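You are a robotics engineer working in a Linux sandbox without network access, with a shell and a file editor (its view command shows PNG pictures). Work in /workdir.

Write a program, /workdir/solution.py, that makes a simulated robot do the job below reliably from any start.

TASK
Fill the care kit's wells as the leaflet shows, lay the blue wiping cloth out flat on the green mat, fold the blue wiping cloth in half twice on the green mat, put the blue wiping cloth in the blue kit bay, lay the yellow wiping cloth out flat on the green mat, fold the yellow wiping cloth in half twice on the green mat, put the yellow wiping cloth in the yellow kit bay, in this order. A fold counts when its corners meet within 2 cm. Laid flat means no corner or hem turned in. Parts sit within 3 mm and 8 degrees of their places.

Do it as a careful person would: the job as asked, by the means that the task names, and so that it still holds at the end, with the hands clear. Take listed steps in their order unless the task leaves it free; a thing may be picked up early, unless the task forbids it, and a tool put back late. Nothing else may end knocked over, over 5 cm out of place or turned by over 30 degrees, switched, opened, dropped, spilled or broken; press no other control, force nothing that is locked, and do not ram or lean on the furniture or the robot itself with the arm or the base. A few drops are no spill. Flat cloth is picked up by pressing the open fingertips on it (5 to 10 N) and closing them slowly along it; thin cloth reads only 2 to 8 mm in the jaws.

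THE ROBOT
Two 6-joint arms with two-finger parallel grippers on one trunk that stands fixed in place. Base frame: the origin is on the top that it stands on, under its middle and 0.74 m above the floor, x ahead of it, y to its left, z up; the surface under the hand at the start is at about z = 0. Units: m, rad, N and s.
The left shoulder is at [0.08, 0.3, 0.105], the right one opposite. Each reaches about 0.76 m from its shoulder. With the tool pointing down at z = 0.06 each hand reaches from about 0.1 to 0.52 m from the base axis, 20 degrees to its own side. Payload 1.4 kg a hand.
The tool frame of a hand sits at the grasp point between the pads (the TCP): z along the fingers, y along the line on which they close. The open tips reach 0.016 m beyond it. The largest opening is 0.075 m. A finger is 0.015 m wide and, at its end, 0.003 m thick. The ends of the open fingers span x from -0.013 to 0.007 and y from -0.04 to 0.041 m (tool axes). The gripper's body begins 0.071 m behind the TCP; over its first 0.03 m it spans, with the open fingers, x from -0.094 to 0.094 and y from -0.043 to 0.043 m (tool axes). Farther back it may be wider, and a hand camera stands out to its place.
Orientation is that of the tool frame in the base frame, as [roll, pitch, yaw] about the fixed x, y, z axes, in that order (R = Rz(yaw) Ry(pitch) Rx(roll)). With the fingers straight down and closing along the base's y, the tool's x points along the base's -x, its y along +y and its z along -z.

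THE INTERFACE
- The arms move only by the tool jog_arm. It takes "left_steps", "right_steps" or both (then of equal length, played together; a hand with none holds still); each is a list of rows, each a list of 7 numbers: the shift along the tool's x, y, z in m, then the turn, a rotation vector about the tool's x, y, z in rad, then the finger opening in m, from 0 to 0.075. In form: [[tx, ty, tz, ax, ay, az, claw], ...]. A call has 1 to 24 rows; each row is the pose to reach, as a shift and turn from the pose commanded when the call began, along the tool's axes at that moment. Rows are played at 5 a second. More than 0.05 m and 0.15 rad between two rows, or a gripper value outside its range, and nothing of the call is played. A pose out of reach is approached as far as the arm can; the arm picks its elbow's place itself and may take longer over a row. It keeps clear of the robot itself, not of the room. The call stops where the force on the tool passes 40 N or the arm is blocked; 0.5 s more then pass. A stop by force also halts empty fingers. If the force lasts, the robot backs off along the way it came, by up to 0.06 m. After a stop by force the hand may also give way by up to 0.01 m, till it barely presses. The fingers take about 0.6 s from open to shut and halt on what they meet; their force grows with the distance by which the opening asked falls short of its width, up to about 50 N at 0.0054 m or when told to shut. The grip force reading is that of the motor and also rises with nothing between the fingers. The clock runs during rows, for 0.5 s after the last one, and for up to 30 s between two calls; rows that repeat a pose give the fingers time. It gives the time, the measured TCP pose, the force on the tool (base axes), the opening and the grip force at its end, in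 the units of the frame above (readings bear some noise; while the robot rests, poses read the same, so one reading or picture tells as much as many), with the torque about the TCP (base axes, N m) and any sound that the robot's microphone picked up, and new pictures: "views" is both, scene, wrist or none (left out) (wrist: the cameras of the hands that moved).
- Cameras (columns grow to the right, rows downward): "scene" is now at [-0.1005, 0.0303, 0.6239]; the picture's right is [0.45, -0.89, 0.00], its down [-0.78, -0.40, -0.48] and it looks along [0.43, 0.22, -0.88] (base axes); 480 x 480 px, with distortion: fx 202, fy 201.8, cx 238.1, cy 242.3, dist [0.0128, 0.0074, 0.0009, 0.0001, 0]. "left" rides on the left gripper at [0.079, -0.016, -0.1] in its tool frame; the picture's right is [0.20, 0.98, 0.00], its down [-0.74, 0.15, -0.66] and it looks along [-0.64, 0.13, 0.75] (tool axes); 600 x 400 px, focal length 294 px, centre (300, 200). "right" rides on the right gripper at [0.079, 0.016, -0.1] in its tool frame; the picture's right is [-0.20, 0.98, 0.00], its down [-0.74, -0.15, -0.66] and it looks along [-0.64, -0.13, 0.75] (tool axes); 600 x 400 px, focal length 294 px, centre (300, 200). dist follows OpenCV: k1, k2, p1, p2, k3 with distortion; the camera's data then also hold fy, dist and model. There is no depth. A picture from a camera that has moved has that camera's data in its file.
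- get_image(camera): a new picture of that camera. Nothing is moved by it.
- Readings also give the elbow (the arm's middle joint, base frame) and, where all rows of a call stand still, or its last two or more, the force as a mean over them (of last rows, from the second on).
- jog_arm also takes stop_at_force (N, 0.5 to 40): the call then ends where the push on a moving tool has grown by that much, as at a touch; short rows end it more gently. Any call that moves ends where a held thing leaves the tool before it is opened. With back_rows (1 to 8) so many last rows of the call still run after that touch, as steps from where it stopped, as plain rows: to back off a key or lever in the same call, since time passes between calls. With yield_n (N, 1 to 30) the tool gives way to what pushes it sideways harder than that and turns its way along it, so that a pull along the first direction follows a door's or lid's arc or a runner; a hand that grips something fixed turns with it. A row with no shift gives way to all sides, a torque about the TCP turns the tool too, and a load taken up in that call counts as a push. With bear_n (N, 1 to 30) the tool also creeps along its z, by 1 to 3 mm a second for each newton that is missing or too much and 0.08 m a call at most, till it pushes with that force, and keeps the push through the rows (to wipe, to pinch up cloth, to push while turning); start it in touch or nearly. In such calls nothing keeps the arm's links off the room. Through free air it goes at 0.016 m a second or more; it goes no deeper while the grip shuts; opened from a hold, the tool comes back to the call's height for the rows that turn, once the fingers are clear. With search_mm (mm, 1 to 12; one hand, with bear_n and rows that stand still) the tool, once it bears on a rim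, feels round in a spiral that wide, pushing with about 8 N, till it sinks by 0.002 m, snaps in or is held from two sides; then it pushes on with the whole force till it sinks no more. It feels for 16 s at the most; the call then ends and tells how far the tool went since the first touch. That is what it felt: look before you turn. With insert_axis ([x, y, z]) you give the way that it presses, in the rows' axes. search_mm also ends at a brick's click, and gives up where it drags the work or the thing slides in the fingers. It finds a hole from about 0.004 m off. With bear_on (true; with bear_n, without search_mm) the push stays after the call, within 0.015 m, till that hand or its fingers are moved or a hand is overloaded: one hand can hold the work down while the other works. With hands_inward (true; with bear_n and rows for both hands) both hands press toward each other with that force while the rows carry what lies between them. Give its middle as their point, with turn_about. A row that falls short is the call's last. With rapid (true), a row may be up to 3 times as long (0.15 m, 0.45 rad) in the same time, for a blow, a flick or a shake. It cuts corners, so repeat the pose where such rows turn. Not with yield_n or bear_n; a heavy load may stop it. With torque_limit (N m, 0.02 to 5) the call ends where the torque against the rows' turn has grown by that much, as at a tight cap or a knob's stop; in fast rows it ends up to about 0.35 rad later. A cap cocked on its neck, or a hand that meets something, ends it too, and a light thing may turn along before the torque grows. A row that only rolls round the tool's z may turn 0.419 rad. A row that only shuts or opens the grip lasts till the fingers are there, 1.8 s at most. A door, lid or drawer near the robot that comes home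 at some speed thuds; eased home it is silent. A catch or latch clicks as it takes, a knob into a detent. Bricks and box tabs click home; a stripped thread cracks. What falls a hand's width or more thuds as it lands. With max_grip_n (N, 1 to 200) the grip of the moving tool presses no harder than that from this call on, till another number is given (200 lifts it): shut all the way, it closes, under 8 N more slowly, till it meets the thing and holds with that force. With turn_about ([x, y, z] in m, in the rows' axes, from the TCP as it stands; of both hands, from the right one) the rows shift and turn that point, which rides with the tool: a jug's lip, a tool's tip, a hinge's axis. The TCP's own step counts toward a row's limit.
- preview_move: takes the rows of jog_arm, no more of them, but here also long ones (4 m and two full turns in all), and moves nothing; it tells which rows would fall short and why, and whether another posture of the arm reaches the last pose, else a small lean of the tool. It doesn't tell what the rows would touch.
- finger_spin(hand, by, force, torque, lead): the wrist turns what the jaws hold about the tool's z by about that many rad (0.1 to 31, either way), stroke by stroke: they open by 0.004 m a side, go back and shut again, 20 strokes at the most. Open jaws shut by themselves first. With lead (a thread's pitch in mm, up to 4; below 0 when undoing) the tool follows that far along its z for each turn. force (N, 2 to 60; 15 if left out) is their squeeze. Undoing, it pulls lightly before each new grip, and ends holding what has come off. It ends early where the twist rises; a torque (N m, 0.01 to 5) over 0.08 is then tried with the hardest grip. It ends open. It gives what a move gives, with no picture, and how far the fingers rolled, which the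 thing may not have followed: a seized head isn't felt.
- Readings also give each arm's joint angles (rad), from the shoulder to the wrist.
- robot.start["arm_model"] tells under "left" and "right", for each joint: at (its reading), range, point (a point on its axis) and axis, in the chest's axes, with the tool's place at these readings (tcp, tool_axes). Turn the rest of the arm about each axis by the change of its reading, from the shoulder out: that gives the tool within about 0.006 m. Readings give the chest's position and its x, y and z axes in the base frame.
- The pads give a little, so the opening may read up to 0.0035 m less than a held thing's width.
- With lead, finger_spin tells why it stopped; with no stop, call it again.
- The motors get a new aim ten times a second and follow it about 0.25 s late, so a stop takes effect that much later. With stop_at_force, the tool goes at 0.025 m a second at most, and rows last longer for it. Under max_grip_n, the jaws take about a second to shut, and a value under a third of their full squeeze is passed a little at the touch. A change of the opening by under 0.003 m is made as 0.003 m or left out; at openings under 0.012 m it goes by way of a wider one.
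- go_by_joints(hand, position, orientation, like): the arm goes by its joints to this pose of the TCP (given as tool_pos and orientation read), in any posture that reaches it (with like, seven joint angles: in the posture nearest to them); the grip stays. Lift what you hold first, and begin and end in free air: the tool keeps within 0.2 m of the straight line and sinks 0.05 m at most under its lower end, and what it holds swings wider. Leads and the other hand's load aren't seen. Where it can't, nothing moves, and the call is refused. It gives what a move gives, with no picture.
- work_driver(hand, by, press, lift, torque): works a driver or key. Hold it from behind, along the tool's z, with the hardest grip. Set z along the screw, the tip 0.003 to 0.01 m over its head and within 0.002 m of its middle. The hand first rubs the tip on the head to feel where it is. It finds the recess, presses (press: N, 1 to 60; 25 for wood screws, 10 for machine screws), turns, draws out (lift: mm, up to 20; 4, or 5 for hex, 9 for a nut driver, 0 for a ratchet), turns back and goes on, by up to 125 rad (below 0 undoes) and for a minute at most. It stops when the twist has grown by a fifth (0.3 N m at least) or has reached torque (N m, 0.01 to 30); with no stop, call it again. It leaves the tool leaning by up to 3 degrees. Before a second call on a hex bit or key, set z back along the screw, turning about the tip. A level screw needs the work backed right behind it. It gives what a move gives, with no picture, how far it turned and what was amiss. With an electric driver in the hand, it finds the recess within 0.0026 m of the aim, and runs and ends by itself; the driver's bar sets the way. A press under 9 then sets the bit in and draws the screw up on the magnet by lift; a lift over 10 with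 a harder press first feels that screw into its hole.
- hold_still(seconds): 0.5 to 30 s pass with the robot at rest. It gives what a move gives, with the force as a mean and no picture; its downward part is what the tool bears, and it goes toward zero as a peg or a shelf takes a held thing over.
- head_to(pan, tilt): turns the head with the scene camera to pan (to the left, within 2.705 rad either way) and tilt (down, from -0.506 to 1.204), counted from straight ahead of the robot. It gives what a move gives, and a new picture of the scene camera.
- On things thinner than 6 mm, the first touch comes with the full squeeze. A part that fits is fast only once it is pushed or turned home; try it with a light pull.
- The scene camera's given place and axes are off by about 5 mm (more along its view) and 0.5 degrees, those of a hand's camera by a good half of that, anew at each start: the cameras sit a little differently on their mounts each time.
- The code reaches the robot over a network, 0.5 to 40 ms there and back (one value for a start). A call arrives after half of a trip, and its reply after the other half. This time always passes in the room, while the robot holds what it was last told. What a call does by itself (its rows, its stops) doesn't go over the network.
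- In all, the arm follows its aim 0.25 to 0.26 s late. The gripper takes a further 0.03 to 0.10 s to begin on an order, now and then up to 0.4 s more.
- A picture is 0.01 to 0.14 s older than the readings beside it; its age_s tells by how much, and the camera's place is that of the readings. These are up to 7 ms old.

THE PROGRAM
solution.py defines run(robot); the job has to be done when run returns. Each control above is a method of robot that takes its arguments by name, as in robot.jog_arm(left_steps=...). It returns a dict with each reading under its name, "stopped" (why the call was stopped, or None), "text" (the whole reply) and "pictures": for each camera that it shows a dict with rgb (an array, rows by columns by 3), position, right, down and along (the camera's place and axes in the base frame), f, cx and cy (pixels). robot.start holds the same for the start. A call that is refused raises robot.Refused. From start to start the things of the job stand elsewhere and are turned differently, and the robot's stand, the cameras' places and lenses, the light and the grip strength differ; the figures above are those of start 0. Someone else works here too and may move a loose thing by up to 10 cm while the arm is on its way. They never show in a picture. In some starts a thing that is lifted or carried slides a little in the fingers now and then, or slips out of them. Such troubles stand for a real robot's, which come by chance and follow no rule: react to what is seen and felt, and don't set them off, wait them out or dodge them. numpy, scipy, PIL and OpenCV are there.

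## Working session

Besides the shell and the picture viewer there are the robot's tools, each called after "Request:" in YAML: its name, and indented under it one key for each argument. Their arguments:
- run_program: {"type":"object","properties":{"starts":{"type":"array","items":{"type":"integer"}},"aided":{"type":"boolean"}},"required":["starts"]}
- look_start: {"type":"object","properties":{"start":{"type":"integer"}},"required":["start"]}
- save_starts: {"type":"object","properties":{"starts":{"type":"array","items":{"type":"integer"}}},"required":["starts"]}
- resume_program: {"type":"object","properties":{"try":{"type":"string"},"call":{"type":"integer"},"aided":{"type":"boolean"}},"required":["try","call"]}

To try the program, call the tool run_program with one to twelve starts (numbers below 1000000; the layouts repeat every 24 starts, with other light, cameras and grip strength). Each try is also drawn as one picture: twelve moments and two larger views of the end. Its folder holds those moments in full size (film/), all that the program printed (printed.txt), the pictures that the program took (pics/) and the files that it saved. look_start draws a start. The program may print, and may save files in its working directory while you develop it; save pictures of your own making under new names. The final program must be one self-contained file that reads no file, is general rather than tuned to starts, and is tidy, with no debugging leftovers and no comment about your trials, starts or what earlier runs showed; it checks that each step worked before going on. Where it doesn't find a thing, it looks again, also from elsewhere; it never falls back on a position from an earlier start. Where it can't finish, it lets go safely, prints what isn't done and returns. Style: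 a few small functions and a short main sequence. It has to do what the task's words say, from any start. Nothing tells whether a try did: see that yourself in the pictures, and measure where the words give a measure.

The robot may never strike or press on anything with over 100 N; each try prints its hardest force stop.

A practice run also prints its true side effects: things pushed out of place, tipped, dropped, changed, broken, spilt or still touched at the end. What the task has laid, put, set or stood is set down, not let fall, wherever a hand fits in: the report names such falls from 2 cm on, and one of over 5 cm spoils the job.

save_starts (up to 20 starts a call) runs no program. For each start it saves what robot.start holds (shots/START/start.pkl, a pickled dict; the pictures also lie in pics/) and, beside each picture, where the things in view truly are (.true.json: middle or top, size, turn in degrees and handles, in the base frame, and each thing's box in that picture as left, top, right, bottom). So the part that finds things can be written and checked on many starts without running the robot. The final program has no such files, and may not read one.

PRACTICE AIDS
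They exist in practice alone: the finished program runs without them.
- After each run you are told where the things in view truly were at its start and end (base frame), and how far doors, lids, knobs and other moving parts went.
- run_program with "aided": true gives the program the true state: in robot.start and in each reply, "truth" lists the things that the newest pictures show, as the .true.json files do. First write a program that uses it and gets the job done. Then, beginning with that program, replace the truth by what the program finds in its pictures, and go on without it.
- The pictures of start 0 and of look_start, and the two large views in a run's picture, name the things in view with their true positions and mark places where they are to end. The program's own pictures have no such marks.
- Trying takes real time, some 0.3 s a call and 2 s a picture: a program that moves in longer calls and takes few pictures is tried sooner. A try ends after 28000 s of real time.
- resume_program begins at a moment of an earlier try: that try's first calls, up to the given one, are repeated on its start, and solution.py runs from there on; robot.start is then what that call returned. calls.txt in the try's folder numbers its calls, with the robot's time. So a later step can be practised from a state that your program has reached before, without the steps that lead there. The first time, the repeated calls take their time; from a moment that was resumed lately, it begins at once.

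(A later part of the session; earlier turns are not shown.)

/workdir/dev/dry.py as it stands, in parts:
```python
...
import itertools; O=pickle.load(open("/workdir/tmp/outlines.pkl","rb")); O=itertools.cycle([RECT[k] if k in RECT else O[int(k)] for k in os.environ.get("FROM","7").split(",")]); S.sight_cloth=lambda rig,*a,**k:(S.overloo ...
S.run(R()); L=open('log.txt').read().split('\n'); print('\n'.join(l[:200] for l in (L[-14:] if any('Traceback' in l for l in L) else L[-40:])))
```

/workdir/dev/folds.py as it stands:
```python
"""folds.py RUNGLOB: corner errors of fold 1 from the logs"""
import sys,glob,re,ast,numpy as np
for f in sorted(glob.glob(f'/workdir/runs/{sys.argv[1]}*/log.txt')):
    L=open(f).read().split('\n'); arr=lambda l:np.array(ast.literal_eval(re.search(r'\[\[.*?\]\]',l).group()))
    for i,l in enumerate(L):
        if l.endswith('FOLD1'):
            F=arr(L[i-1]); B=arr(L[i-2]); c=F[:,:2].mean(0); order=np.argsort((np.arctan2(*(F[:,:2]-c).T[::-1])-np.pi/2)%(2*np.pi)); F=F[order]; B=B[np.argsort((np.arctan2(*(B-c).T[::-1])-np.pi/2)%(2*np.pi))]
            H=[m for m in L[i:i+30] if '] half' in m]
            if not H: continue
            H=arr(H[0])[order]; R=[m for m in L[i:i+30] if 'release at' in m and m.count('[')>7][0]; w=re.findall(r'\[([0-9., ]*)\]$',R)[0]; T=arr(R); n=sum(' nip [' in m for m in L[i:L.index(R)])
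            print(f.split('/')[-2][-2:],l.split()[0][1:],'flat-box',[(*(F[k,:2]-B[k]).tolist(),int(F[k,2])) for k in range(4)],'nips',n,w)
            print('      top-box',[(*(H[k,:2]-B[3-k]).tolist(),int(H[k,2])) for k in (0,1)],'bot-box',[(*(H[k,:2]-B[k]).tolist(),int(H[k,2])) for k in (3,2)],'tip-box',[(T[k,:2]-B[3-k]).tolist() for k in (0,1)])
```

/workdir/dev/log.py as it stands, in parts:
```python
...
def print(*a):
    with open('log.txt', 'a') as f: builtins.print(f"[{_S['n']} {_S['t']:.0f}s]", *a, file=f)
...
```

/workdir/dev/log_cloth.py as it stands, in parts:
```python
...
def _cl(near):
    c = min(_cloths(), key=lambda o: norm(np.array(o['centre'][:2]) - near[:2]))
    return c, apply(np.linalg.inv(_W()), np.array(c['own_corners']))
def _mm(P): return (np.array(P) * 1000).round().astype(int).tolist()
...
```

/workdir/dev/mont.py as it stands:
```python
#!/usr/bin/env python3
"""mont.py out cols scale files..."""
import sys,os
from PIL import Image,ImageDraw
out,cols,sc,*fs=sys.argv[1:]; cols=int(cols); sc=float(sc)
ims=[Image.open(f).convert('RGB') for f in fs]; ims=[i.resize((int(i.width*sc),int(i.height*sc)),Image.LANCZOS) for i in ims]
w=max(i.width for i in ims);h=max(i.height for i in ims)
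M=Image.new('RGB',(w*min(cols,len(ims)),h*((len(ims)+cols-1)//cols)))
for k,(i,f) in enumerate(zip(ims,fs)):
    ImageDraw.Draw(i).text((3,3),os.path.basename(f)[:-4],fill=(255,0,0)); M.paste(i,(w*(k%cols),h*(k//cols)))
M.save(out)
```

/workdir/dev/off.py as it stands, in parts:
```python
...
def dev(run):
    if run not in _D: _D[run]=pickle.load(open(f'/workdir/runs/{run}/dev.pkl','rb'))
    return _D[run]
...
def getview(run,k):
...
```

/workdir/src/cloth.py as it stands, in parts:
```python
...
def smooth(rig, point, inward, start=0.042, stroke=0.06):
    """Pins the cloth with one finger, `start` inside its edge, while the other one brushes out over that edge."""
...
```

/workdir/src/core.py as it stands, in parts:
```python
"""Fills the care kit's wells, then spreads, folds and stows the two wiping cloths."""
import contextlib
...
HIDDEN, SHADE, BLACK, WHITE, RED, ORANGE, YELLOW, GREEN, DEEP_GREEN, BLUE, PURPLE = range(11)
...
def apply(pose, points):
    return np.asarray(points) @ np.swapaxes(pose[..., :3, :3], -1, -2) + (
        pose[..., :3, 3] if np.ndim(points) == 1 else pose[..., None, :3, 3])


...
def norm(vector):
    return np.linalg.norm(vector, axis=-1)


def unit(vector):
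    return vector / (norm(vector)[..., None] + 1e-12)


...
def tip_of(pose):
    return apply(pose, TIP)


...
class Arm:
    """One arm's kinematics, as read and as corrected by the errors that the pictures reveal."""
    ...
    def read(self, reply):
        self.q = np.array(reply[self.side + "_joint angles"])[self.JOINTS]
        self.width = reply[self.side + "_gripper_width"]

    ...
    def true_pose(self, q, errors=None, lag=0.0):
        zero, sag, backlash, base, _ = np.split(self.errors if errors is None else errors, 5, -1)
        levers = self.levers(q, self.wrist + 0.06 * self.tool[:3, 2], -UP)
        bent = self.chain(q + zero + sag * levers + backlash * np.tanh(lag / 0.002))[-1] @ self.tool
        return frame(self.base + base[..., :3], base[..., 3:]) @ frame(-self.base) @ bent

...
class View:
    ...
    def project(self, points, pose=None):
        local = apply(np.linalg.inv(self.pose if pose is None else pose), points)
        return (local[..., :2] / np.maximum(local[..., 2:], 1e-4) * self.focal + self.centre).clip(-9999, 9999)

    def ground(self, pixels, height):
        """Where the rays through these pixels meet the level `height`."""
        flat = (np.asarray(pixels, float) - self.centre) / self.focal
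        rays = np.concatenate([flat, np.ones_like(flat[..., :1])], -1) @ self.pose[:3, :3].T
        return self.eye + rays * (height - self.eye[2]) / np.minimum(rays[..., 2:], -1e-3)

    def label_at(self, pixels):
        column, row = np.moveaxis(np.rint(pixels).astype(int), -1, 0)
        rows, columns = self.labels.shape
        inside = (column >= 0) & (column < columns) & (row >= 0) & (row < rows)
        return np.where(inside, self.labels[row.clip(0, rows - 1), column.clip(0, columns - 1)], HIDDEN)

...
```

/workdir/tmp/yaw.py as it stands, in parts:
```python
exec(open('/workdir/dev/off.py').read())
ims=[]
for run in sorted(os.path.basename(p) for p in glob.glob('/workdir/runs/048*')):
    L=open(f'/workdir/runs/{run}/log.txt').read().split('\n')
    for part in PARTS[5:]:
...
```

View /workdir/tmp/a.png

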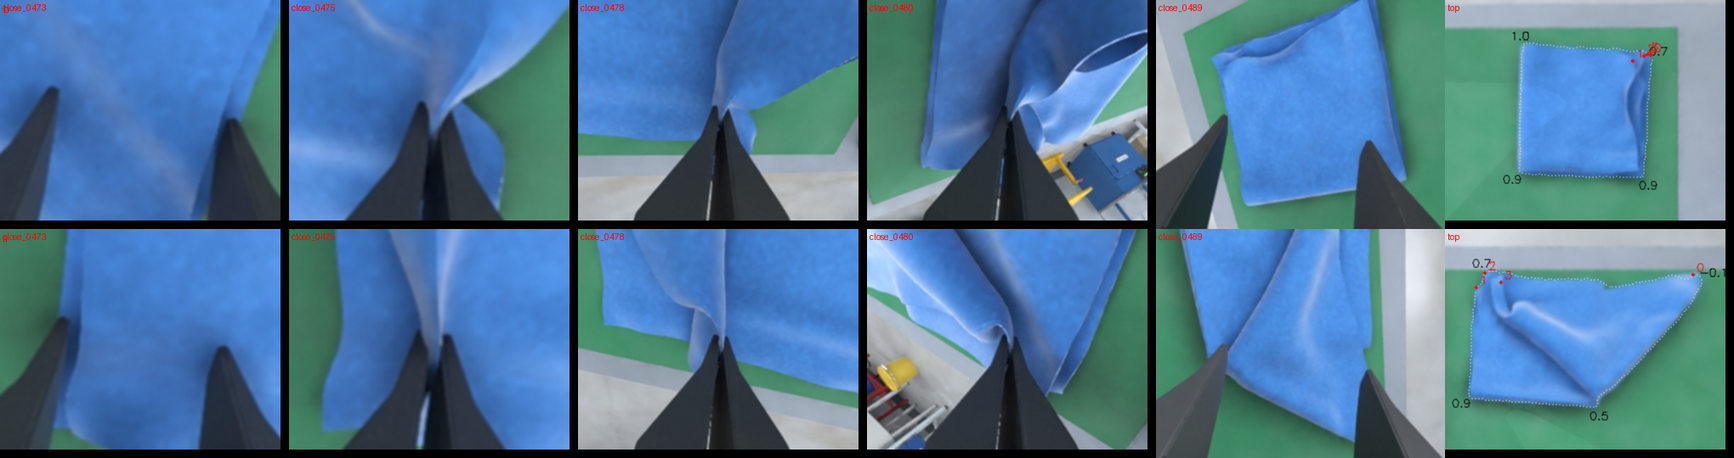

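```bash
cd /workdir; python3 dev/folds.py 048 | head -20; python3 dev/folds.py 040 | head; ls runs/048*/close_* | head -50 | tr '\n' ' '
```

```text
25 333 flat-box [(12, -13, 13), (4, 3, 17), (-7, 7, 12), (-4, -4, 3)] nips 2 0.0014, 0.0016
      top-box [(-9, -15, 6), (-14, 1, 10)] bot-box [(-8, -3, 3), (-12, 8, 12)] tip-box [[-27, -23], [-25, 19]]
25 621 flat-box [(7, -17, 19), (5, 7, 3), (0, -4, 7), (-4, -6, 3)] nips 2 0.0016, 0.0016
      top-box [(-1, -14, 16), (-28, 0, 18)] bot-box [(-9, -4, 3), (-1, -1, 6)] tip-box [[-20, -16], [-26, 6]]
28 458 flat-box [(2, -7, 4), (-7, 17, 3), (-4, 8, 3), (-5, -3, 3)] nips 2 0.0023, 0.0017
      top-box [(-17, -19, 15), (-2, 10, 10)] bot-box [(-8, -6, 3), (-12, 0, 3)] tip-box [[-26, -19], [-24, 17]]
28 615 flat-box [(9, -6, 3), (1, 5, 10), (0, 2, 3), (-5, -2, 11)] nips 2 0.0017, 0.0017
      top-box [(-23, -20, 15), (-15, 2, 11)] bot-box [(-7, -1, 9), (-3, 2, 3)] tip-box [[-29, -21], [-30, 15]]
31 391 flat-box [(0, -2, 3), (1, 3, 15), (-5, 8, 14), (-11, -10, 3)] nips 4 0.0018, 0.0018
      top-box [(-2, -28, 17), (-23, 5, 7)] bot-box [(-12, -10, 3), (-8, 9, 14)] tip-box [[-28, -23], [-29, 19]]
31 623 flat-box [(10, -2, 10), (8, 13, 12), (-3, 8, 11), (-2, -3, 3)] nips 2 0.0018, 0.0021
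      top-box [(-1, -13, 15), (-24, -3, 11)] bot-box [(-8, -1, 3), (-2, 8, 11)] tip-box [[-23, -20], [-26, 15]]
32 336 flat-box [(3, -8, 12), (-3, 5, 3), (-4, 6, 3), (-1, 1, 6)] nips 6 0.0016, 0.0016
      top-box [(-9, -15, 11), (-12, -1, 8)] bot-box [(-7, 2, 6), (-3, 6, 3)] tip-box [[-26, -27], [-25, 19]]
32 737 flat-box [(4, 0, 14), (7, 14, 12), (-3, 8, 3), (-7, -6, 11)] nips 2 0.0016, 0.0016
      top-box [(-20, -14, 26), (-9, 10, 6)] bot-box [(-7, -6, 11), (-3, 11, 3)] tip-box [[-27, -25], [-24, 20]]
runs/048_start25/close_0359.png runs/048_start25/close_0361.png runs/048_start25/close_0379.png runs/048_start25/close_0395.png runs/048_start25/close_0647.png runs/048_start25/close_0649.png runs/048_start25/close_0667.png runs/048_start25/close_0683.png runs/048_start28/close_0486.png runs/048_start28/close_0488.png runs/048_start28/close_0506.png runs/048_start28/close_0522.png runs/048_start28/close_0641.png runs/048_start28/close_0643.png runs/048_start28/close_0661.png runs/048_start28/close_0677.png runs/048_start31/close_0428.png runs/048_start31/close_0430.png runs/048_start31/close_0448.png runs/048_start31/close_0464.png runs/048_start31/close_0645.png runs/048_start31/close_0647.png runs/048_start31/close_0665.png runs/048_start31/close_0681.png runs/048_start32/close_0387.png runs/048_start32/close_0389.png runs/048_start32/close_0407.png runs/048_start32/close_0423.png runs/048_start32/close_0759.png runs/048_start32/close_0761.png runs/048_start32/close_0779.png runs/048_start32/close_0795.png 
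```

```bash
cd /workdir && cat > dev/lay0.py <<'EOF'
exec(open('/workdir/dev/off.py').read())
import re,ast
arr=lambda l:np.array(ast.literal_eval(re.search(r'\[\[.*?\]\]',l).group()))
items=[]
for s in (25,28,31,32):
    run=f'048_start{s}'; L=open(f'/workdir/runs/{run}/log.txt').read().split('\n'); V=dev(run)['views']
    closes=sorted(int(f[-8:-4]) for f in glob.glob(f'/workdir/runs/{run}/close_*.png'))
    for n,i in enumerate([i for i,l in enumerate(L) if l.endswith('FOLD1')]):
        B=arr(L[i-2])/1000; c=B.mean(0); B=np.c_[B[np.argsort((np.arctan2(*(B-c).T[::-1])-np.pi/2)%(2*np.pi))],[.005]*4]
        for j,k in ((0,3),(1,2),(2,2)):
            m=[v for v in V if v['call']==closes[4*n+j]][0]; v=getview(run,m['k'])
            cl=min((o for o in m['truth'] if o['name']=='wiping cloth'),key=lambda o:norm(np.array(o['centre'][:2])-(.4,.25)))
            items.append((f'{s}{"by"[n]}{j}',run,m['k'],B,k,apply(np.linalg.inv(v.W),np.array(cl['own_corners'])),(BLUE,YELLOW)[n]))
pickle.dump(items,open('/workdir/tmp/layers.pkl','wb'))
ims=[]
for tag,run,k,B,c,P,col in items:
    if tag[-1]=='2': continue
    v=getview(run,k); a,b=unit(B[c-1]-B[c]),unit(B[(c+1)%4]-B[c]); u=np.arange(-.015,.085,.0005); G=B[c]+u[:,None,None]*a+u[None,:,None]*b
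    im=cv2.remap(v.rgb,v.project(G).astype(np.float32),None,cv2.INTER_CUBIC); med=np.median(im[60:,60:],(0,1)); im=((im-med)*2+med).clip(0,255).astype(np.uint8).copy()
    for p in P:
        g=v.ground(v.project(p),.005)-B[c]; cv2.circle(im,(int((g@b+.015)/.0005),int((g@a+.015)/.0005)),2,(255,0,0),-1)
    cv2.putText(im,tag,(140,190),0,.5,(0,0,0),1); ims.append(im)
cv2.imwrite('/workdir/tmp/a.png',np.vstack([np.hstack(ims[i:i+8]) for i in (0,8)])[...,::-1])
EOF
python3 dev/lay0.py
```

```text
(no output)
```

View /workdir/tmp/a.png

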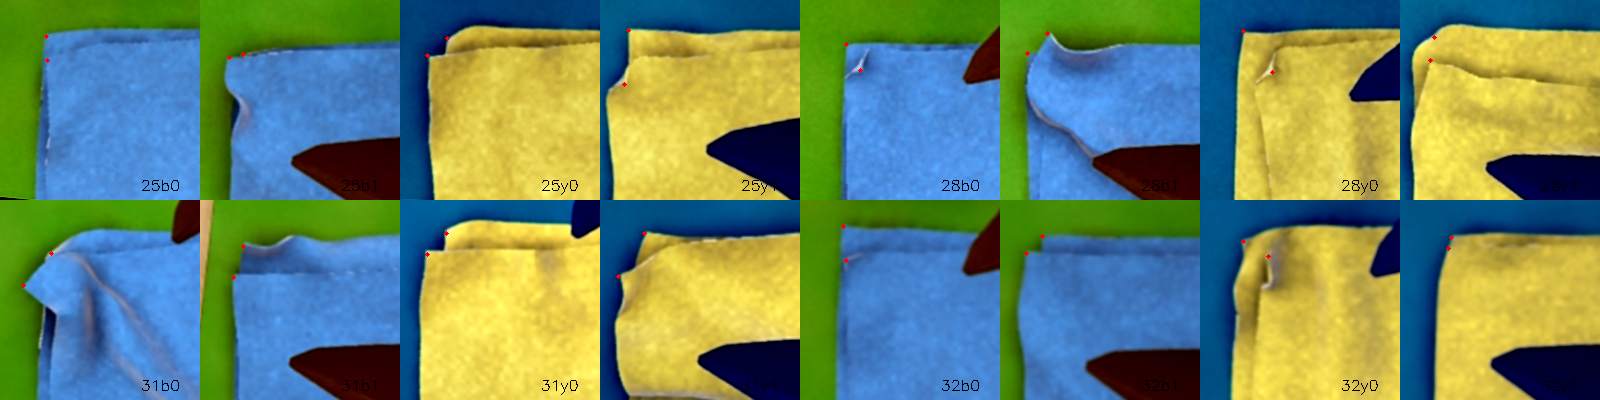

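```bash
cd /workdir && cat > dev/lay1.py <<'EOF'
exec(open('/workdir/dev/off.py').read())
def hem_depths(view, colour, corner, along, inward):
    depths, runs = np.arange(-0.03, 0.04, 0.0005), np.arange(0, 0.036, 0.001)[:, None, None]
    slants = np.linspace(-0.3, 0.3, 21)[:, None, None, None]
    pixels = view.project(corner + (0.018 + runs) * along + (depths[:, None] + slants * runs) * inward)
    cloth = view.label_at(pixels) == colour
    light = ndimage.map_coordinates(np.log1p(view.rgb.mean(2)), np.moveaxis(pixels, -1, 0)[::-1], order=1)
    rise = ndimage.correlate1d(light, [0.3, 0, 0, 0, -1, 0, 0, 0, 1, 0, 0, 0, -0.3]) * ndimage.minimum_filter1d(cloth, 17)
    strength = np.percentile(rise, 30, axis=1).max(0)
    rim = depths[(cloth[10, :15].mean(0) > 0.5).argmax()]
    return rim, depths[strength.argmax()], strength.max()
ims=[]
for tag,run,k,B,c,P,col in pickle.load(open('/workdir/tmp/layers.pkl','rb')):
    v=getview(run,k); a,b=unit(B[c-1]-B[c]),unit(B[(c+1)%4]-B[c]); u=np.arange(-.015,.085,.0005); G=B[c]+u[:,None,None]*a+u[None,:,None]*b
    im=cv2.remap(v.rgb,v.project(G).astype(np.float32),None,cv2.INTER_CUBIC); med=np.median(im[60:,60:],(0,1)); im=((im-med)*2+med).clip(0,255).astype(np.uint8).copy()
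    px=lambda d:int((d+.015)/.0005)
    r,h,s=hem_depths(v,col,B[c],b,a); cv2.line(im,(px(.012),px(h)),(px(.018),px(h)),(255,0,0),2); cv2.line(im,(px(.012),px(r)),(px(.018),px(r)),(255,255,255),1)
    r,h,t=hem_depths(v,col,B[c],a,b); cv2.line(im,(px(h),px(.012)),(px(h),px(.018)),(255,0,0),2); cv2.line(im,(px(r),px(.012)),(px(r),px(.018)),(255,255,255),1)
    cv2.putText(im,f'{tag} -{s*1000:.0f} |{t*1000:.0f}',(50,190),0,.5,(0,0,0),1); ims.append(im)
cv2.imwrite('/workdir/tmp/a.png',np.vstack([np.hstack(ims[i::3]) for i in range(3)])[...,::-1])
EOF
python3 dev/lay1.py
```

```text
(no output)
```

View /workdir/tmp/a.png

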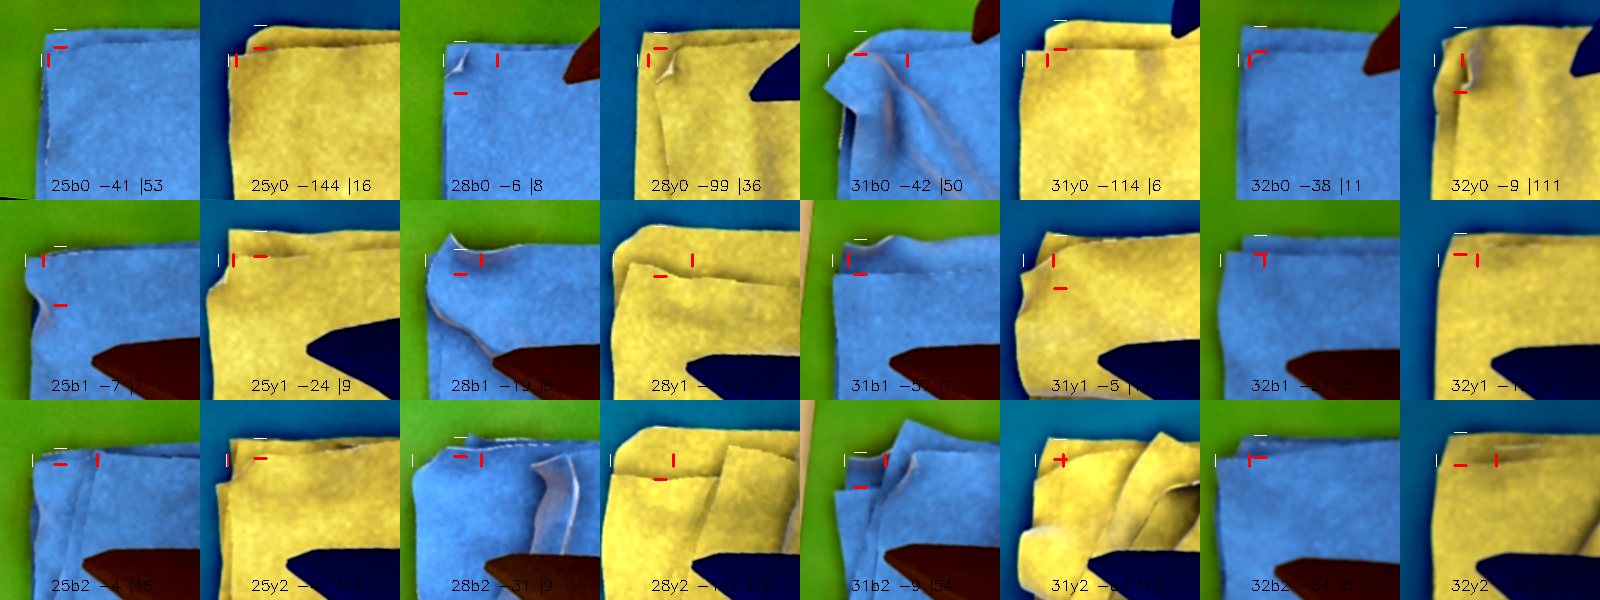

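```bash
cd /workdir && cat > dev/spreads.py <<'EOF'
"""spreads.py RUN: area/stray after each lay"""
import sys,glob,re
for f in sorted(glob.glob(f'/workdir/runs/{sys.argv[1]}*/log.txt')):
    out=[f.split('/')[-2].split('start')[1]]
    for l in open(f):
        if 'CLOTH' in l: out.append('\n   C')
        elif 'SIGHT' in l: m=re.search(r'area (\S+) stray (\S+)',l); out.append(f"{float(m[1])*100:.0f}/{min(99,float(m[2])):.0f}"+(f"@{l.split()[0][1:]}" if len(sys.argv)>2 else ''))
        elif '] PINCH' in l: out.append('P'+str(l.count('yaw')))
        elif ' nip [' in l: out[-1]+="'"
        elif 'SMOOTH' in l: out.append('s')
        elif 'DRAG' in l: out.append('d')
        elif 'RUB' in l: out.append('r')
        elif re.search(r'\] (FOLD1|FOLD2|BAY)',l): out.append(l.split()[2])
        elif 'RESULT' in l: out.append('<'+l.split('RESULT')[1].strip().replace(', ',',')+'>')
        elif 'TROUBLE' in l or 'Traceback' in l: out.append('!'+l.split('] ')[1].strip()[:60]+'!')
    print(' '.join(out))
EOF
python3 dev/spreads.py 048 | cut -c1-330; cat dev/tops.sh
```

```text
24 
   C 24/50 P2'' 44/25 P2'' 95/36 P2'' 96/29 P2'''' 92/31 P2'''' 87/20 P2'''''' 86/22 P2'''''' 86/19 P2'''''' 88/27 P2'' 38/64 P1'''''' 37/80 P1'' 54/82 P2'' 35/36 P2'''' 48/99 P2'' !TROUBLE it would not lie flat!
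25 
   C 23/24 P2'' 47/19 P2'' 90/19 P2'' 96/11 P2'' 99/9 FOLD1 P2'' 49/10 <half [7,12] [8,12]> FOLD2 P1'' 25/4 <quarter 32 32> BAY P1'' <bay 46 46> 
   C 29/40 P2'''' 47/57 P2'' 40/44 P2'''' 79/22 P2'' 94/13 P2'' 96/8 P2'' 98/10 FOLD1 P2'' 50/11 <half [13,27] [18,30]> FOLD2 P1'' 25/9 <quarter 25 25> BAY P1'' <bay 26 27>
26 
   C 24/27 P2'''' 43/15 P2'' 94/16 P2'' 90/20 P2'' 91/36 P2'' 94/20 94/26 93/26 P2'' 89/31 P2'' 96/18 94/26 P2'' 97/14 96/17 P2'''' 95/19 95/28 P2'' 97/16 96/22 P2'''' 93/21 94/22 P2'''' 90/31 P2'' 95/20 96/20 P2'' !TROUBLE it would not lie flat!
27 
   C 24/54 P2'' 50/16 P2'''''' 91/26 P2'''''' 98/10 P2'' 99/22 P2'''''' 98/22 P2'' 102/16 P2'' 101/16 P2'' 98/15 P2'''' 100/18 P2'' 97/16 P2'' 102/16 P2'' 100/15 P2'' 102/16 P2'' !TROUBLE it would not lie flat!
28 
   C 24/26 P2'' 46/31 P2'''' 48/19 P1'' 27/25 P2'''' 80/22 P2'' 98/12 99/12 98/13 P2'''' 99/12 P2'' 99/10 99/8 FOLD1 P2'' 48/6 <half [14,16] [16,20]> FOLD2 P1'' 25/13 <quarter 51 52> BAY P1'' <bay 63 63> 
   C 28/36 P2'' 53/99 P2'' 98/13 99/6 FOLD1 P2'' 50/8 <half [12,25] [14,26]> FOLD2 P1'' 27/9 <quarter 64 64> BAY P1'' <bay 66 66>
29 
   C 23/28 P2'' 42/39 P2'' !TROUBLE stopped in row 4 (right hand): the force on the tool! !TROUBLE stopped in row 4 (right hand): the force on the tool!
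30 
   C 23/26 P2'''' 68/28 P2'''' 66/18 P2'' 53/81 P1'' 29/55 P2'' 48/77 P2'' 69/14 P2'''''' 76/19 P2'' 96/31 P2'''' 88/29 P2'' 97/32 P2'''' 90/33 P2'' 92/36 P2'''' 98/14 98/11 98/12 P2'' !TROUBLE it would not lie flat!
31 
   C 23/51 P2'' 46/18 P2'''''' 94/20 P2'''' 87/19 P2'''' 100/20 100/8 FOLD1 P2'''' 48/8 <half [16,21] [17,25]> FOLD2 P1'' 26/12 <quarter 50 50> BAY P1'' <bay 46 49> 
   C 29/35 P2'''' 49/40 P2'' 97/8 P2'''' 95/8 P2'' 98/9 FOLD1 P2'' 46/12 <half [14,25] [18,25]> FOLD2 P1'' 22/10 <quarter 76 78> BAY P1'' <bay 72 72>
32 
   C 24/26 P2'' 45/55 P2'''' 90/13 P2'''' 101/9 FOLD1 P2'''''' 51/10 <half [11,17] [12,18]> FOLD2 P1'' 25/7 <quarter 18 18> BAY P1'' <bay 17 17> 
   C 29/36 P2'' 47/27 P2'' 79/26 P2'''' 94/14 96/20 98/19 P2'' 99/16 98/13 99/12 P2'' 100/13 P2'' 96/18 P2'' 97/11 P2'' 98/9 FOLD1 P2'' 50/10 <half [6,15] [7,21]> FOLD2 P1'' 25/7 <quarter 149 151> BAY P1'' <bay 161 163>
33 
   C 23/57 P2'' 38/99 P2'''' 89/14 P2'' 98/14 P2'' 91/22 P2'' 100/15 100/13 P2'' 95/23 P2'' 99/14 P2'' 98/16 P2'' 101/16 P2'' 96/11 95/16 96/14 P2'' 100/16 P2'' 96/23 P2'' 101/19 P2'' !TROUBLE it would not lie flat!
34 
   C 23/19 P2'''' 35/65 P2'''' 35/99 P2'''''' 40/81 P2'''''' 57/20 P2 65/99 P2 52/48 P2'''''' 58/56 P2 43/43 P1 47/66 P2 43/40 P1 62/21 P2 63/99 P2 67/99 P2 !TROUBLE it would not lie flat!
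35 
   C 23/51 P2'' 45/21 P2'' 41/67 P2'' 39/61 P1'' 41/45 P2'''''' 62/26 P2'' 99/6 P2'' 101/12 P2'' 96/23 P2'''' 98/14 98/9 FOLD1 P2'''''' !TROUBLE stopped in row 18 (right hand): the force on the too! 48/20 P2'' 56/16 P2'' 59/16 P1'' 32/56 P1'' 35/83 P1'' 35/40 P2'''''' 32/18 P2'' 77/37 P2'' 44/25 P1'' 35/25 P2'''''' 35/99 P2'''''
#!/bin/bash
# tops.sh RUNGLOB [cols] [scale]: montage of the top-down debug pictures
cd /workdir; python3 dev/mont.py tmp/a.png ${2:-4} ${3:-1} $(ls runs/$1*/top_*.png)
```

```bash
cd /workdir && cat > dev/firsts.py <<'EOF'
import sys,glob,re
from PIL import Image,ImageDraw,ImageEnhance
ims=[]
for f in sorted(glob.glob(f'/workdir/runs/{sys.argv[1]}*/log.txt')):
    want=False
    for l in open(f):
        if 'CLOTH' in l: want=True
        elif 'SIGHT' in l and want and float(re.search(r'area (\S+)',l)[1])>.78:
            n=int(l.split()[0][1:]); im=Image.open(f.replace('log.txt',f'top_{n:04d}.png')).crop((60,40,420,400)); want=False
            ImageDraw.Draw(im).text((150,170),f.split('/')[-2][9:]+f'@{n}',fill=(0,0,0)); ims.append(im)
M=Image.new('RGB',(360*5,360*((len(ims)+4)//5)))
for k,i in enumerate(ims): M.paste(i,(360*(k%5),360*(k//5)))
M.save('/workdir/tmp/a.png')
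EOF
python3 dev/firsts.py 048
```

```text
(no output)
```

View /workdir/tmp/a.png

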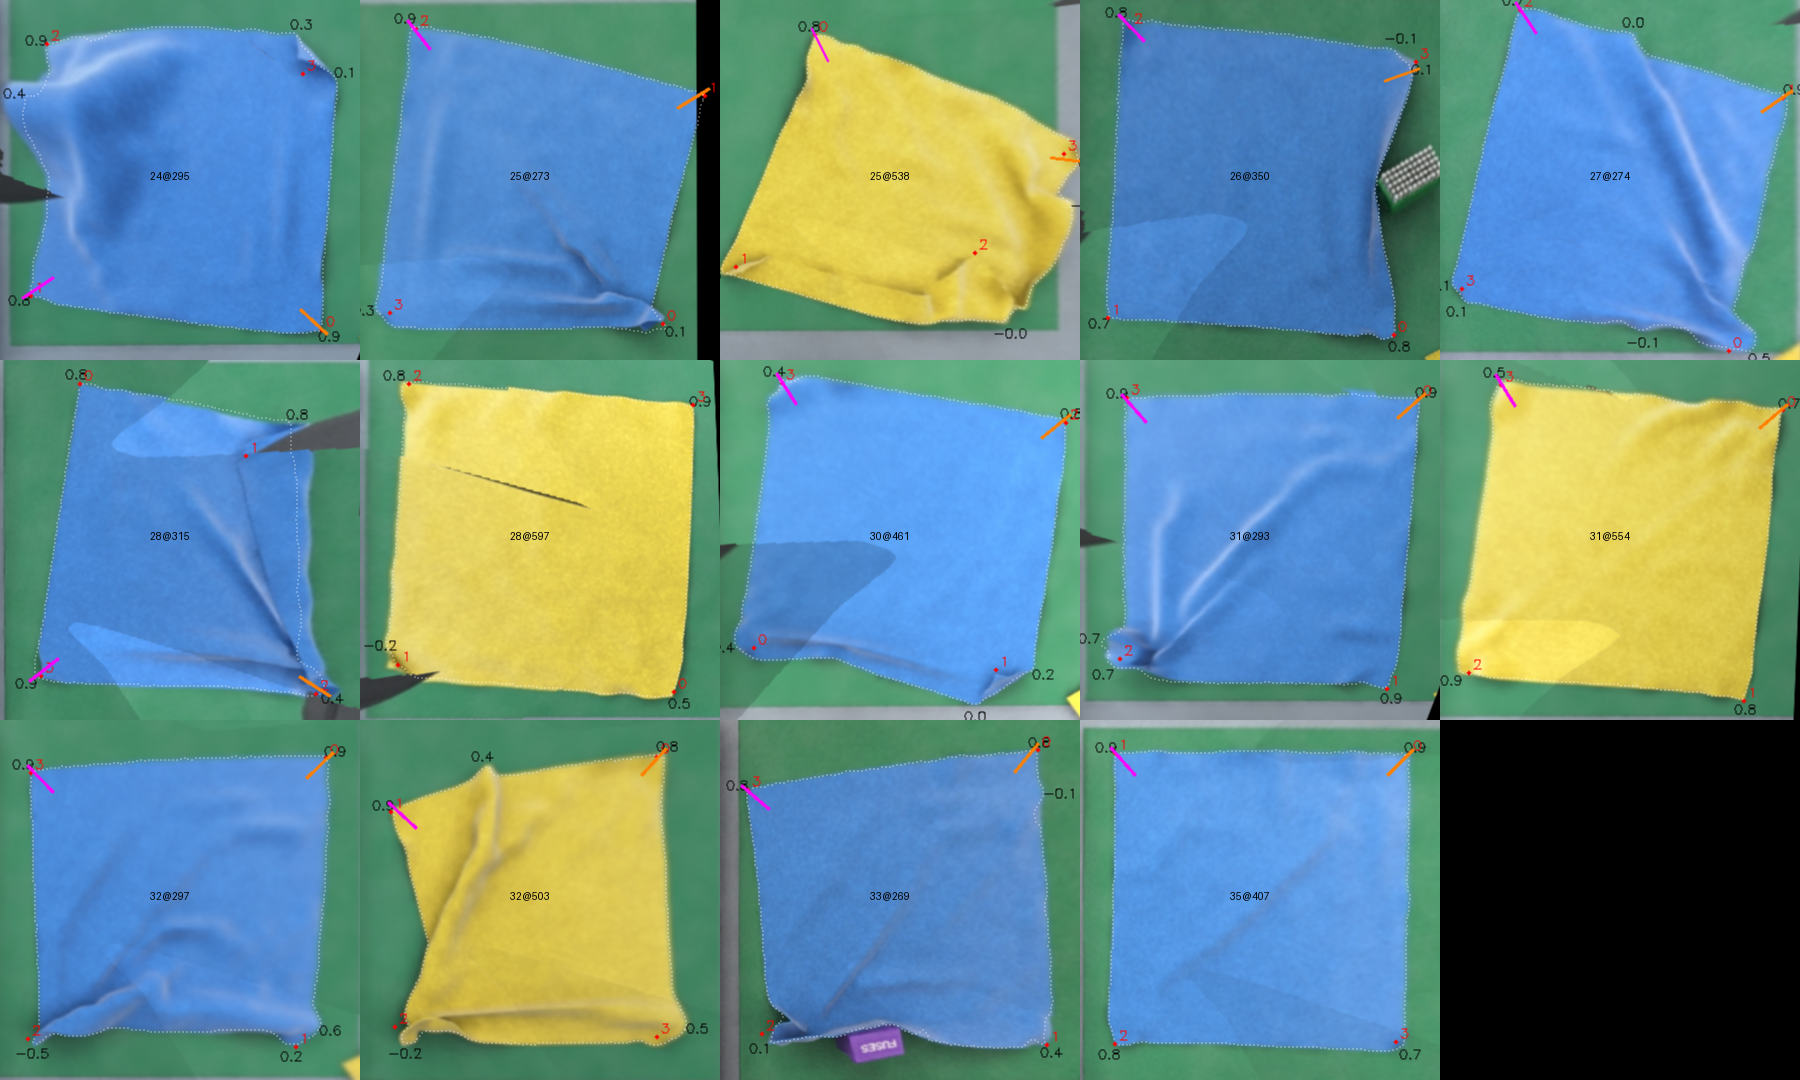

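```bash
cd /workdir
awk '/^\[(29[0-9]|3[0-3][0-9]) /' runs/048_start29/log.txt | grep -v "after \|before " | cut -c1-230 | head -20; echo; grep -n "REPLY" runs/048_start35/log.txt | grep -v "held thing" | cut -c1-250 | head -6; grep -A8 "FOLD1" runs/048_start35/log.txt | grep -v "after \|before " | cut -c1-200 | head; ls runs/048_start29/top* runs/048_start35/top_05*; python3 dev/mont.py tmp/a.png 4 .9 $(ls runs/048_start29/top_*| head -3) $(ls runs/048_start35/top_05* | head -1)
```

```text
[300 404s] SIGHT v 72 area 0.42 stray 39.1
[300 404s]   truth [[207, 96, 26], [363, 221, 16], [199, 415, 16], [394, 216, 9]] sides [200, 254, 278, 223] open 0.44 top 0.03 
[300 404s] PINCH [('left', [213, 444], 'yaw', -179, 'tilt', 20, 0.15), ('right', [386, 221], 'yaw', 71, 'tilt', 34, 0.25)]
[305 417s]   nip [('left', 0.0037), ('right', 0.0014)]
[307 417s]   widths [0.0037, 0.0014]
[309 421s] REPLY jog_arm stopped in row 8 (left hand): the held thing left the tool; the commanded pose is now the measured one ['heard: thud']
[309 421s] stopped in row 8 (left hand): the held thing left the tool; the commanded pose is now the measured one
[309 421s]   release at [[287, 421, 207]] aim [[287, 421, 207]] [0.0]
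[318 436s]   release at [[338, 377, 194]] aim [[338, 377, 194]] [0.0]
[328 446s]   release at [[327, 383, 215]] aim [[327, 383, 215]] [0.0]
[334 450s]   release at [[380, -61, 143]] aim [[378, -58, 144]] [0.0]
[338 455s] END real 920 cpu 18 pics 78

74:[156 213s] REPLY jog_arm None ["left hand out of reach, approached as far as the arm can: row 14 (row 14: the arm would meet the robot's body; short by 0.002 m and 0.087 rad)"]
211:[549 773s] REPLY jog_arm stopped in row 18 (right hand): the force on the tool passed its limit at 40 N (the readings are from after the stop); the commanded pose is now the measured one []
243:[629 900s] REPLY jog_arm stopped in row 19 (right hand): the force on the tool passed its limit at 40 N (the readings are from after the stop); the commanded pose is now the measured one []
257:[664 958s] REPLY jog_arm stopped in row 18 (right hand): the force on the tool passed its limit at 40 N (the readings are from after the stop); the commanded pose is now the measured one []
399:[1055 1452s] REPLY jog_arm None ["left hand out of reach, approached as far as the arm can: row 20 (row 20: the arm would meet the robot's body; short by 0.012 m and 0.035 rad)"]
[512 717s] FOLD1
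[512 717s] PINCH [('left', [199, 398], 'yaw', 44, 'tilt', 2, 0.0), ('right', [195, 120], 'yaw', -226, 'tilt', 1, 0.0)]
[517 730s]   nip [('left', 0.0011), ('right', 0.0003)]
[521 730s]   release at [[202, 127, 15]] aim [[200, 127, 14]] [0.0003]
[531 747s]   nip [('right', 0.0)]
runs/048_start29/top_0263.png
runs/048_start29/top_0300.png
runs/048_start35/top_0512.png
runs/048_start35/top_0567.png
runs/048_start35/top_0593.png
```

View /workdir/tmp/a.png

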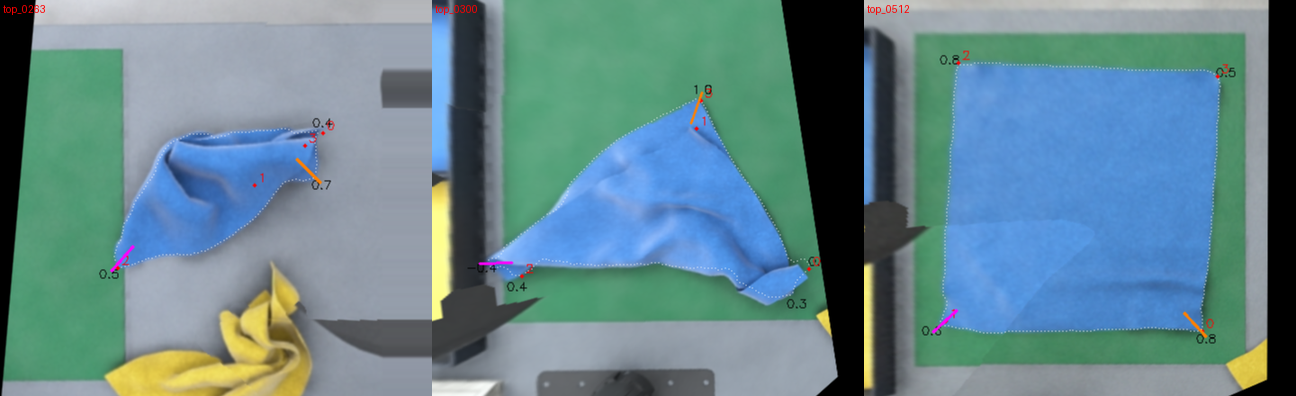

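```bash
cd /workdir && sed -n '203,214p;239,244p;253,258p' runs/048_start35/log.txt | grep -v "after \|before " | cut -c1-170; grep -E "^ *(548|549|628|629|664)\b" runs/048_start35/calls.txt | cut -c1-200; cat > tmp/t.py <<'EOF'
exec(open('/workdir/dev/off.py').read())
for run,calls in (('048_start35',(548,549,628,629,663,664)),):
    d=dev(run); A=[]
    for m in d['arms']:
        a=Arm.__new__(Arm); a.__dict__.update(m); A.append(a)
    for c in calls:
        st=d['states'][c][2]; print(c,[( (tip_of(a.true_pose(s[1]))*1000).round(), s[1].round(2)) for a,s in zip(A,st)])
EOF
python3 tmp/t.py
```

```text
[531 747s]   nip [('right', 0.0)]
[535 747s]   release at [[204, 122, 12]] aim [[201, 124, 14]] [0.0]
[545 765s]   nip [('right', 0.0019)]
[547 765s]   widths [0.0011, 0.0019]
[551 773s]   release at [[465, 363, 15]] aim [[465, 363, 15]] [0.0008]
[620 873s] PINCH [('right', [230, 115], 'yaw', -204, 'tilt', 1, 0.0)]
[626 891s]   nip [('right', 0.0011)]
[627 891s]   widths [0.0011]
[655 931s] PINCH [('right', [443, -117], 'yaw', -219, 'tilt', 1, 0.0)]
[661 949s]   nip [('right', 0.0019)]
[662 949s]   widths [0.0019]
548 768.8 s jog_arm
549 773.4 s jog_arm
628 895.3 s jog_arm
629 899.9 s jog_arm
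664 957.5 s jog_arm
548 [(array([334., 385.,  94.]), array([-0.32,  0.3 ,  1.55,  1.47,  1.74,  1.12])), (array([332., 106.,  92.]), array([ 0.92,  0.91,  0.53,  1.42,  1.23, -0.66]))]
549 [(array([465., 363.,  15.]), array([-0.34,  0.82,  1.12,  1.48,  1.39,  1.65])), (array([409.,  94.,   7.]), array([ 0.58,  1.23,  0.53,  1.17,  0.59, -0.18]))]
628 [(array([316., 457., 200.]), array([-0.53, -0.06,  1.53,  1.29,  1.6 , -0.01])), (array([ 418., -156.,  394.]), array([ 0.41,  0.07,  0.78,  1.23,  1.52, -0.32]))]
629 [(array([316., 457., 200.]), array([-0.53, -0.06,  1.53,  1.29,  1.6 , -0.01])), (array([373., 179.,  16.]), array([0.97, 1.06, 0.57, 1.02, 1.59, 0.62]))]
663 [(array([316., 457., 200.]), array([-0.53, -0.06,  1.53,  1.29,  1.6 , -0.01])), (array([ 445., -202.,  405.]), array([ 0.24,  0.26,  0.43,  1.4 ,  1.44, -0.28]))]
664 [(array([316., 457., 200.]), array([-0.53, -0.06,  1.53,  1.29,  1.6 , -0.01])), (array([359., 168.,  23.]), array([0.96, 1.09, 0.49, 1.15, 1.53, 0.64]))]
```

```bash
cd /workdir && cat > tmp/t.py <<'EOF'
exec(open('/workdir/dev/off.py').read())
for s in range(24,36):
    d=dev(f'048_start{s}')
    if s==24: print(d['arms'][1]['limits'].T)
    out=[]
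    for k in (0,1):
        q=np.array([p[k][1] for n,p in d['plays']]); F=norm(np.array([p[k][2] for n,p in d['plays']]))
        out.append([int(F[(q[:,2]>=a)&(q[:,2]<b)].max(initial=0)) for a,b in itertools.pairwise((-1,.3,.35,.4,.45,.5,.6,.8,3))]); out.append(q[:,2].min())
    print(s,*out)
a=Arm.__new__(Arm); a.__dict__.update(d['arms'][1])
knots=(np.vstack([a.points[1:4],a.wrist])-a.base)@[1,0,1j]; u,f,h=np.diff(knots); print(abs(u),abs(f),abs(h),'straight at',a.at[2]-np.angle(u/f))
EOF
python3 tmp/t.py; grep -l "force on the tool" runs/0[1-4]*/log.txt
```

```text
[[-2.583 -1.536  0.035 -1.536  0.035 -2.059]
 [ 3.019  2.059  3.054  1.536  3.107  2.059]]
24 [0, 2, 5, 1, 2, 3, 8, 25] 0.319 [3, 3, 4, 6, 7, 8, 11, 12] 0.281
25 [0, 2, 4, 3, 5, 8, 8, 10] 0.307 [2, 4, 5, 8, 39, 10, 11, 12] 0.262
26 [1, 1, 0, 6, 7, 8, 9, 10] 0.286 [3, 3, 5, 6, 8, 11, 11, 10] 0.276
27 [1, 3, 3, 3, 6, 3, 8, 8] 0.295 [2, 4, 5, 6, 6, 10, 11, 9] 0.257
28 [0, 4, 4, 1, 2, 7, 9, 13] 0.325 [1, 4, 5, 7, 6, 7, 11, 11] 0.291
29 [0, 1, 0, 2, 7, 9, 8, 8] 0.349 [0, 0, 0, 3, 6, 7, 11, 12] 0.401
30 [0, 0, 4, 4, 5, 7, 9, 9] 0.375 [3, 3, 4, 6, 6, 10, 11, 9] 0.253
31 [0, 0, 2, 6, 1, 8, 8, 11] 0.351 [0, 4, 6, 10, 7, 9, 9, 10] 0.307
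32 [1, 3, 1, 2, 5, 9, 9, 10] 0.281 [2, 4, 6, 7, 7, 11, 11, 10] 0.274
33 [0, 3, 1, 5, 1, 7, 8, 10] 0.267 [2, 4, 6, 6, 6, 11, 11, 8] 0.286
34 [0, 2, 0, 0, 2, 2, 9, 27] 0.34 [1, 3, 13, 12, 5, 22, 18, 8] 0.286
35 [1, 1, 3, 5, 1, 8, 9, 10] 0.284 [0, 3, 5, 9, 7, 12, 12, 13] 0.255
0.26403612206948224 0.25223318282193735 0.07400745798938575 straight at 0.23993407430388025
runs/040_start1/log.txt
runs/048_start24/log.txt
runs/048_start29/log.txt
runs/048_start34/log.txt
runs/048_start35/log.txt
```

```bash
cd /workdir && cat > tmp/t.py <<'EOF'
exec(open('/workdir/dev/off.py').read())
for s in (25,34,35):
    d=dev(f'048_start{s}'); a=Arm.__new__(Arm); a.__dict__.update(d['arms'][1]); P=d['plays']
    for i,(n,p) in enumerate(P):
        if norm(np.array(p[1][2]))>17 or s==35 and n in (547,548,550,627,628,630,663,665):
            c,q,F,T,w=p[1]; print(s,n,'cmd',(tip_of(a.true_pose(c))*1000).round(),c.round(2),'is',(tip_of(a.true_pose(q))*1000).round(),q.round(2),F,T,w)
EOF
python3 tmp/t.py | head -20; grep "force on the tool" runs/040_start1/log.txt runs/048_start24/log.txt | cut -c1-150 | head -5
```

```text
25 633 cmd [448. 110.  12.] [ 0.6   1.24  0.41  1.09  0.78 -0.2 ] is [436. 108.  11.] [ 0.59  1.23  0.46  1.1   0.72 -0.21] [-17.3, -9.6, 0.1] [0.01, 0.0, -0.02] 0.0133
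25 634 cmd [451. 100.  21.] [ 0.58  1.24  0.39  1.14  0.77 -0.23] is [435. 104.  12.] [ 0.59  1.23  0.46  1.11  0.71 -0.22] [-35.3, -16.3, -4.1] [0.09, -0.02, -0.04] 0.0133
34 248 cmd [342. 177. -40.] [1.06 1.09 0.72 0.93 1.6  0.11] is [355. 204.  46.] [1.07 0.98 0.65 0.92 1.61 0.11] [-2.5, -0.4, 18.5] [-0.36, -0.16, -0.11] 0.0326
34 483 cmd [251. 208.   2.] [1.26 1.09 0.55 1.19 1.83 0.83] is [257. 203.  67.] [1.26 0.98 0.52 1.25 1.86 0.82] [-1.5, -2.8, 17.0] [-0.53, -0.03, -0.09] 0.033
34 484 cmd [242. 189. -30.] [1.26 1.14 0.58 1.23 1.81 0.83] is [256. 203.  65.] [1.27 1.   0.5  1.27 1.87 0.8 ] [-4.3, -6.7, 21.2] [-0.59, -0.17, -0.12] 0.033
34 485 cmd [242. 189. -30.] [1.26 1.14 0.58 1.23 1.81 0.83] is [253. 208.  55.] [1.27 1.   0.53 1.24 1.85 0.82] [-2.4, -4.2, 20.4] [-0.23, -0.01, 0.02] 0.0
35 548 cmd [332. 106.  92.] [ 0.92  0.91  0.53  1.42  1.23 -0.66] is [331. 110.  92.] [ 0.92  0.9   0.55  1.39  1.22 -0.67] [-4.1, -4.1, -1.9] [0.05, -0.05, 0.01] 0.0019
runs/040_start1/log.txt:[283 391s] REPLY jog_arm stopped in row 13 (right hand): the force on the tool passed its limit at 41 N (the readings are from
runs/040_start1/log.txt:[283 391s] TROUBLE stopped in row 13 (right hand): the force on the tool passed its limit at 41 N (the readings are from after
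runs/040_start1/log.txt:[285 394s] REPLY jog_arm stopped in row 10 (right hand): the force on the tool passed its limit at 44 N (the readings are from
runs/040_start1/log.txt:[285 394s] Traceback run:1376 > run:1319 > set_down:1182 > swing:470 > follow:459 > play:448 Trouble('stopped in row 10 (right
runs/048_start24/log.txt:[462 596s] REPLY jog_arm stopped in row 3 (left hand): the force on the tool passed its limit at 40 N (the readings are from 
```

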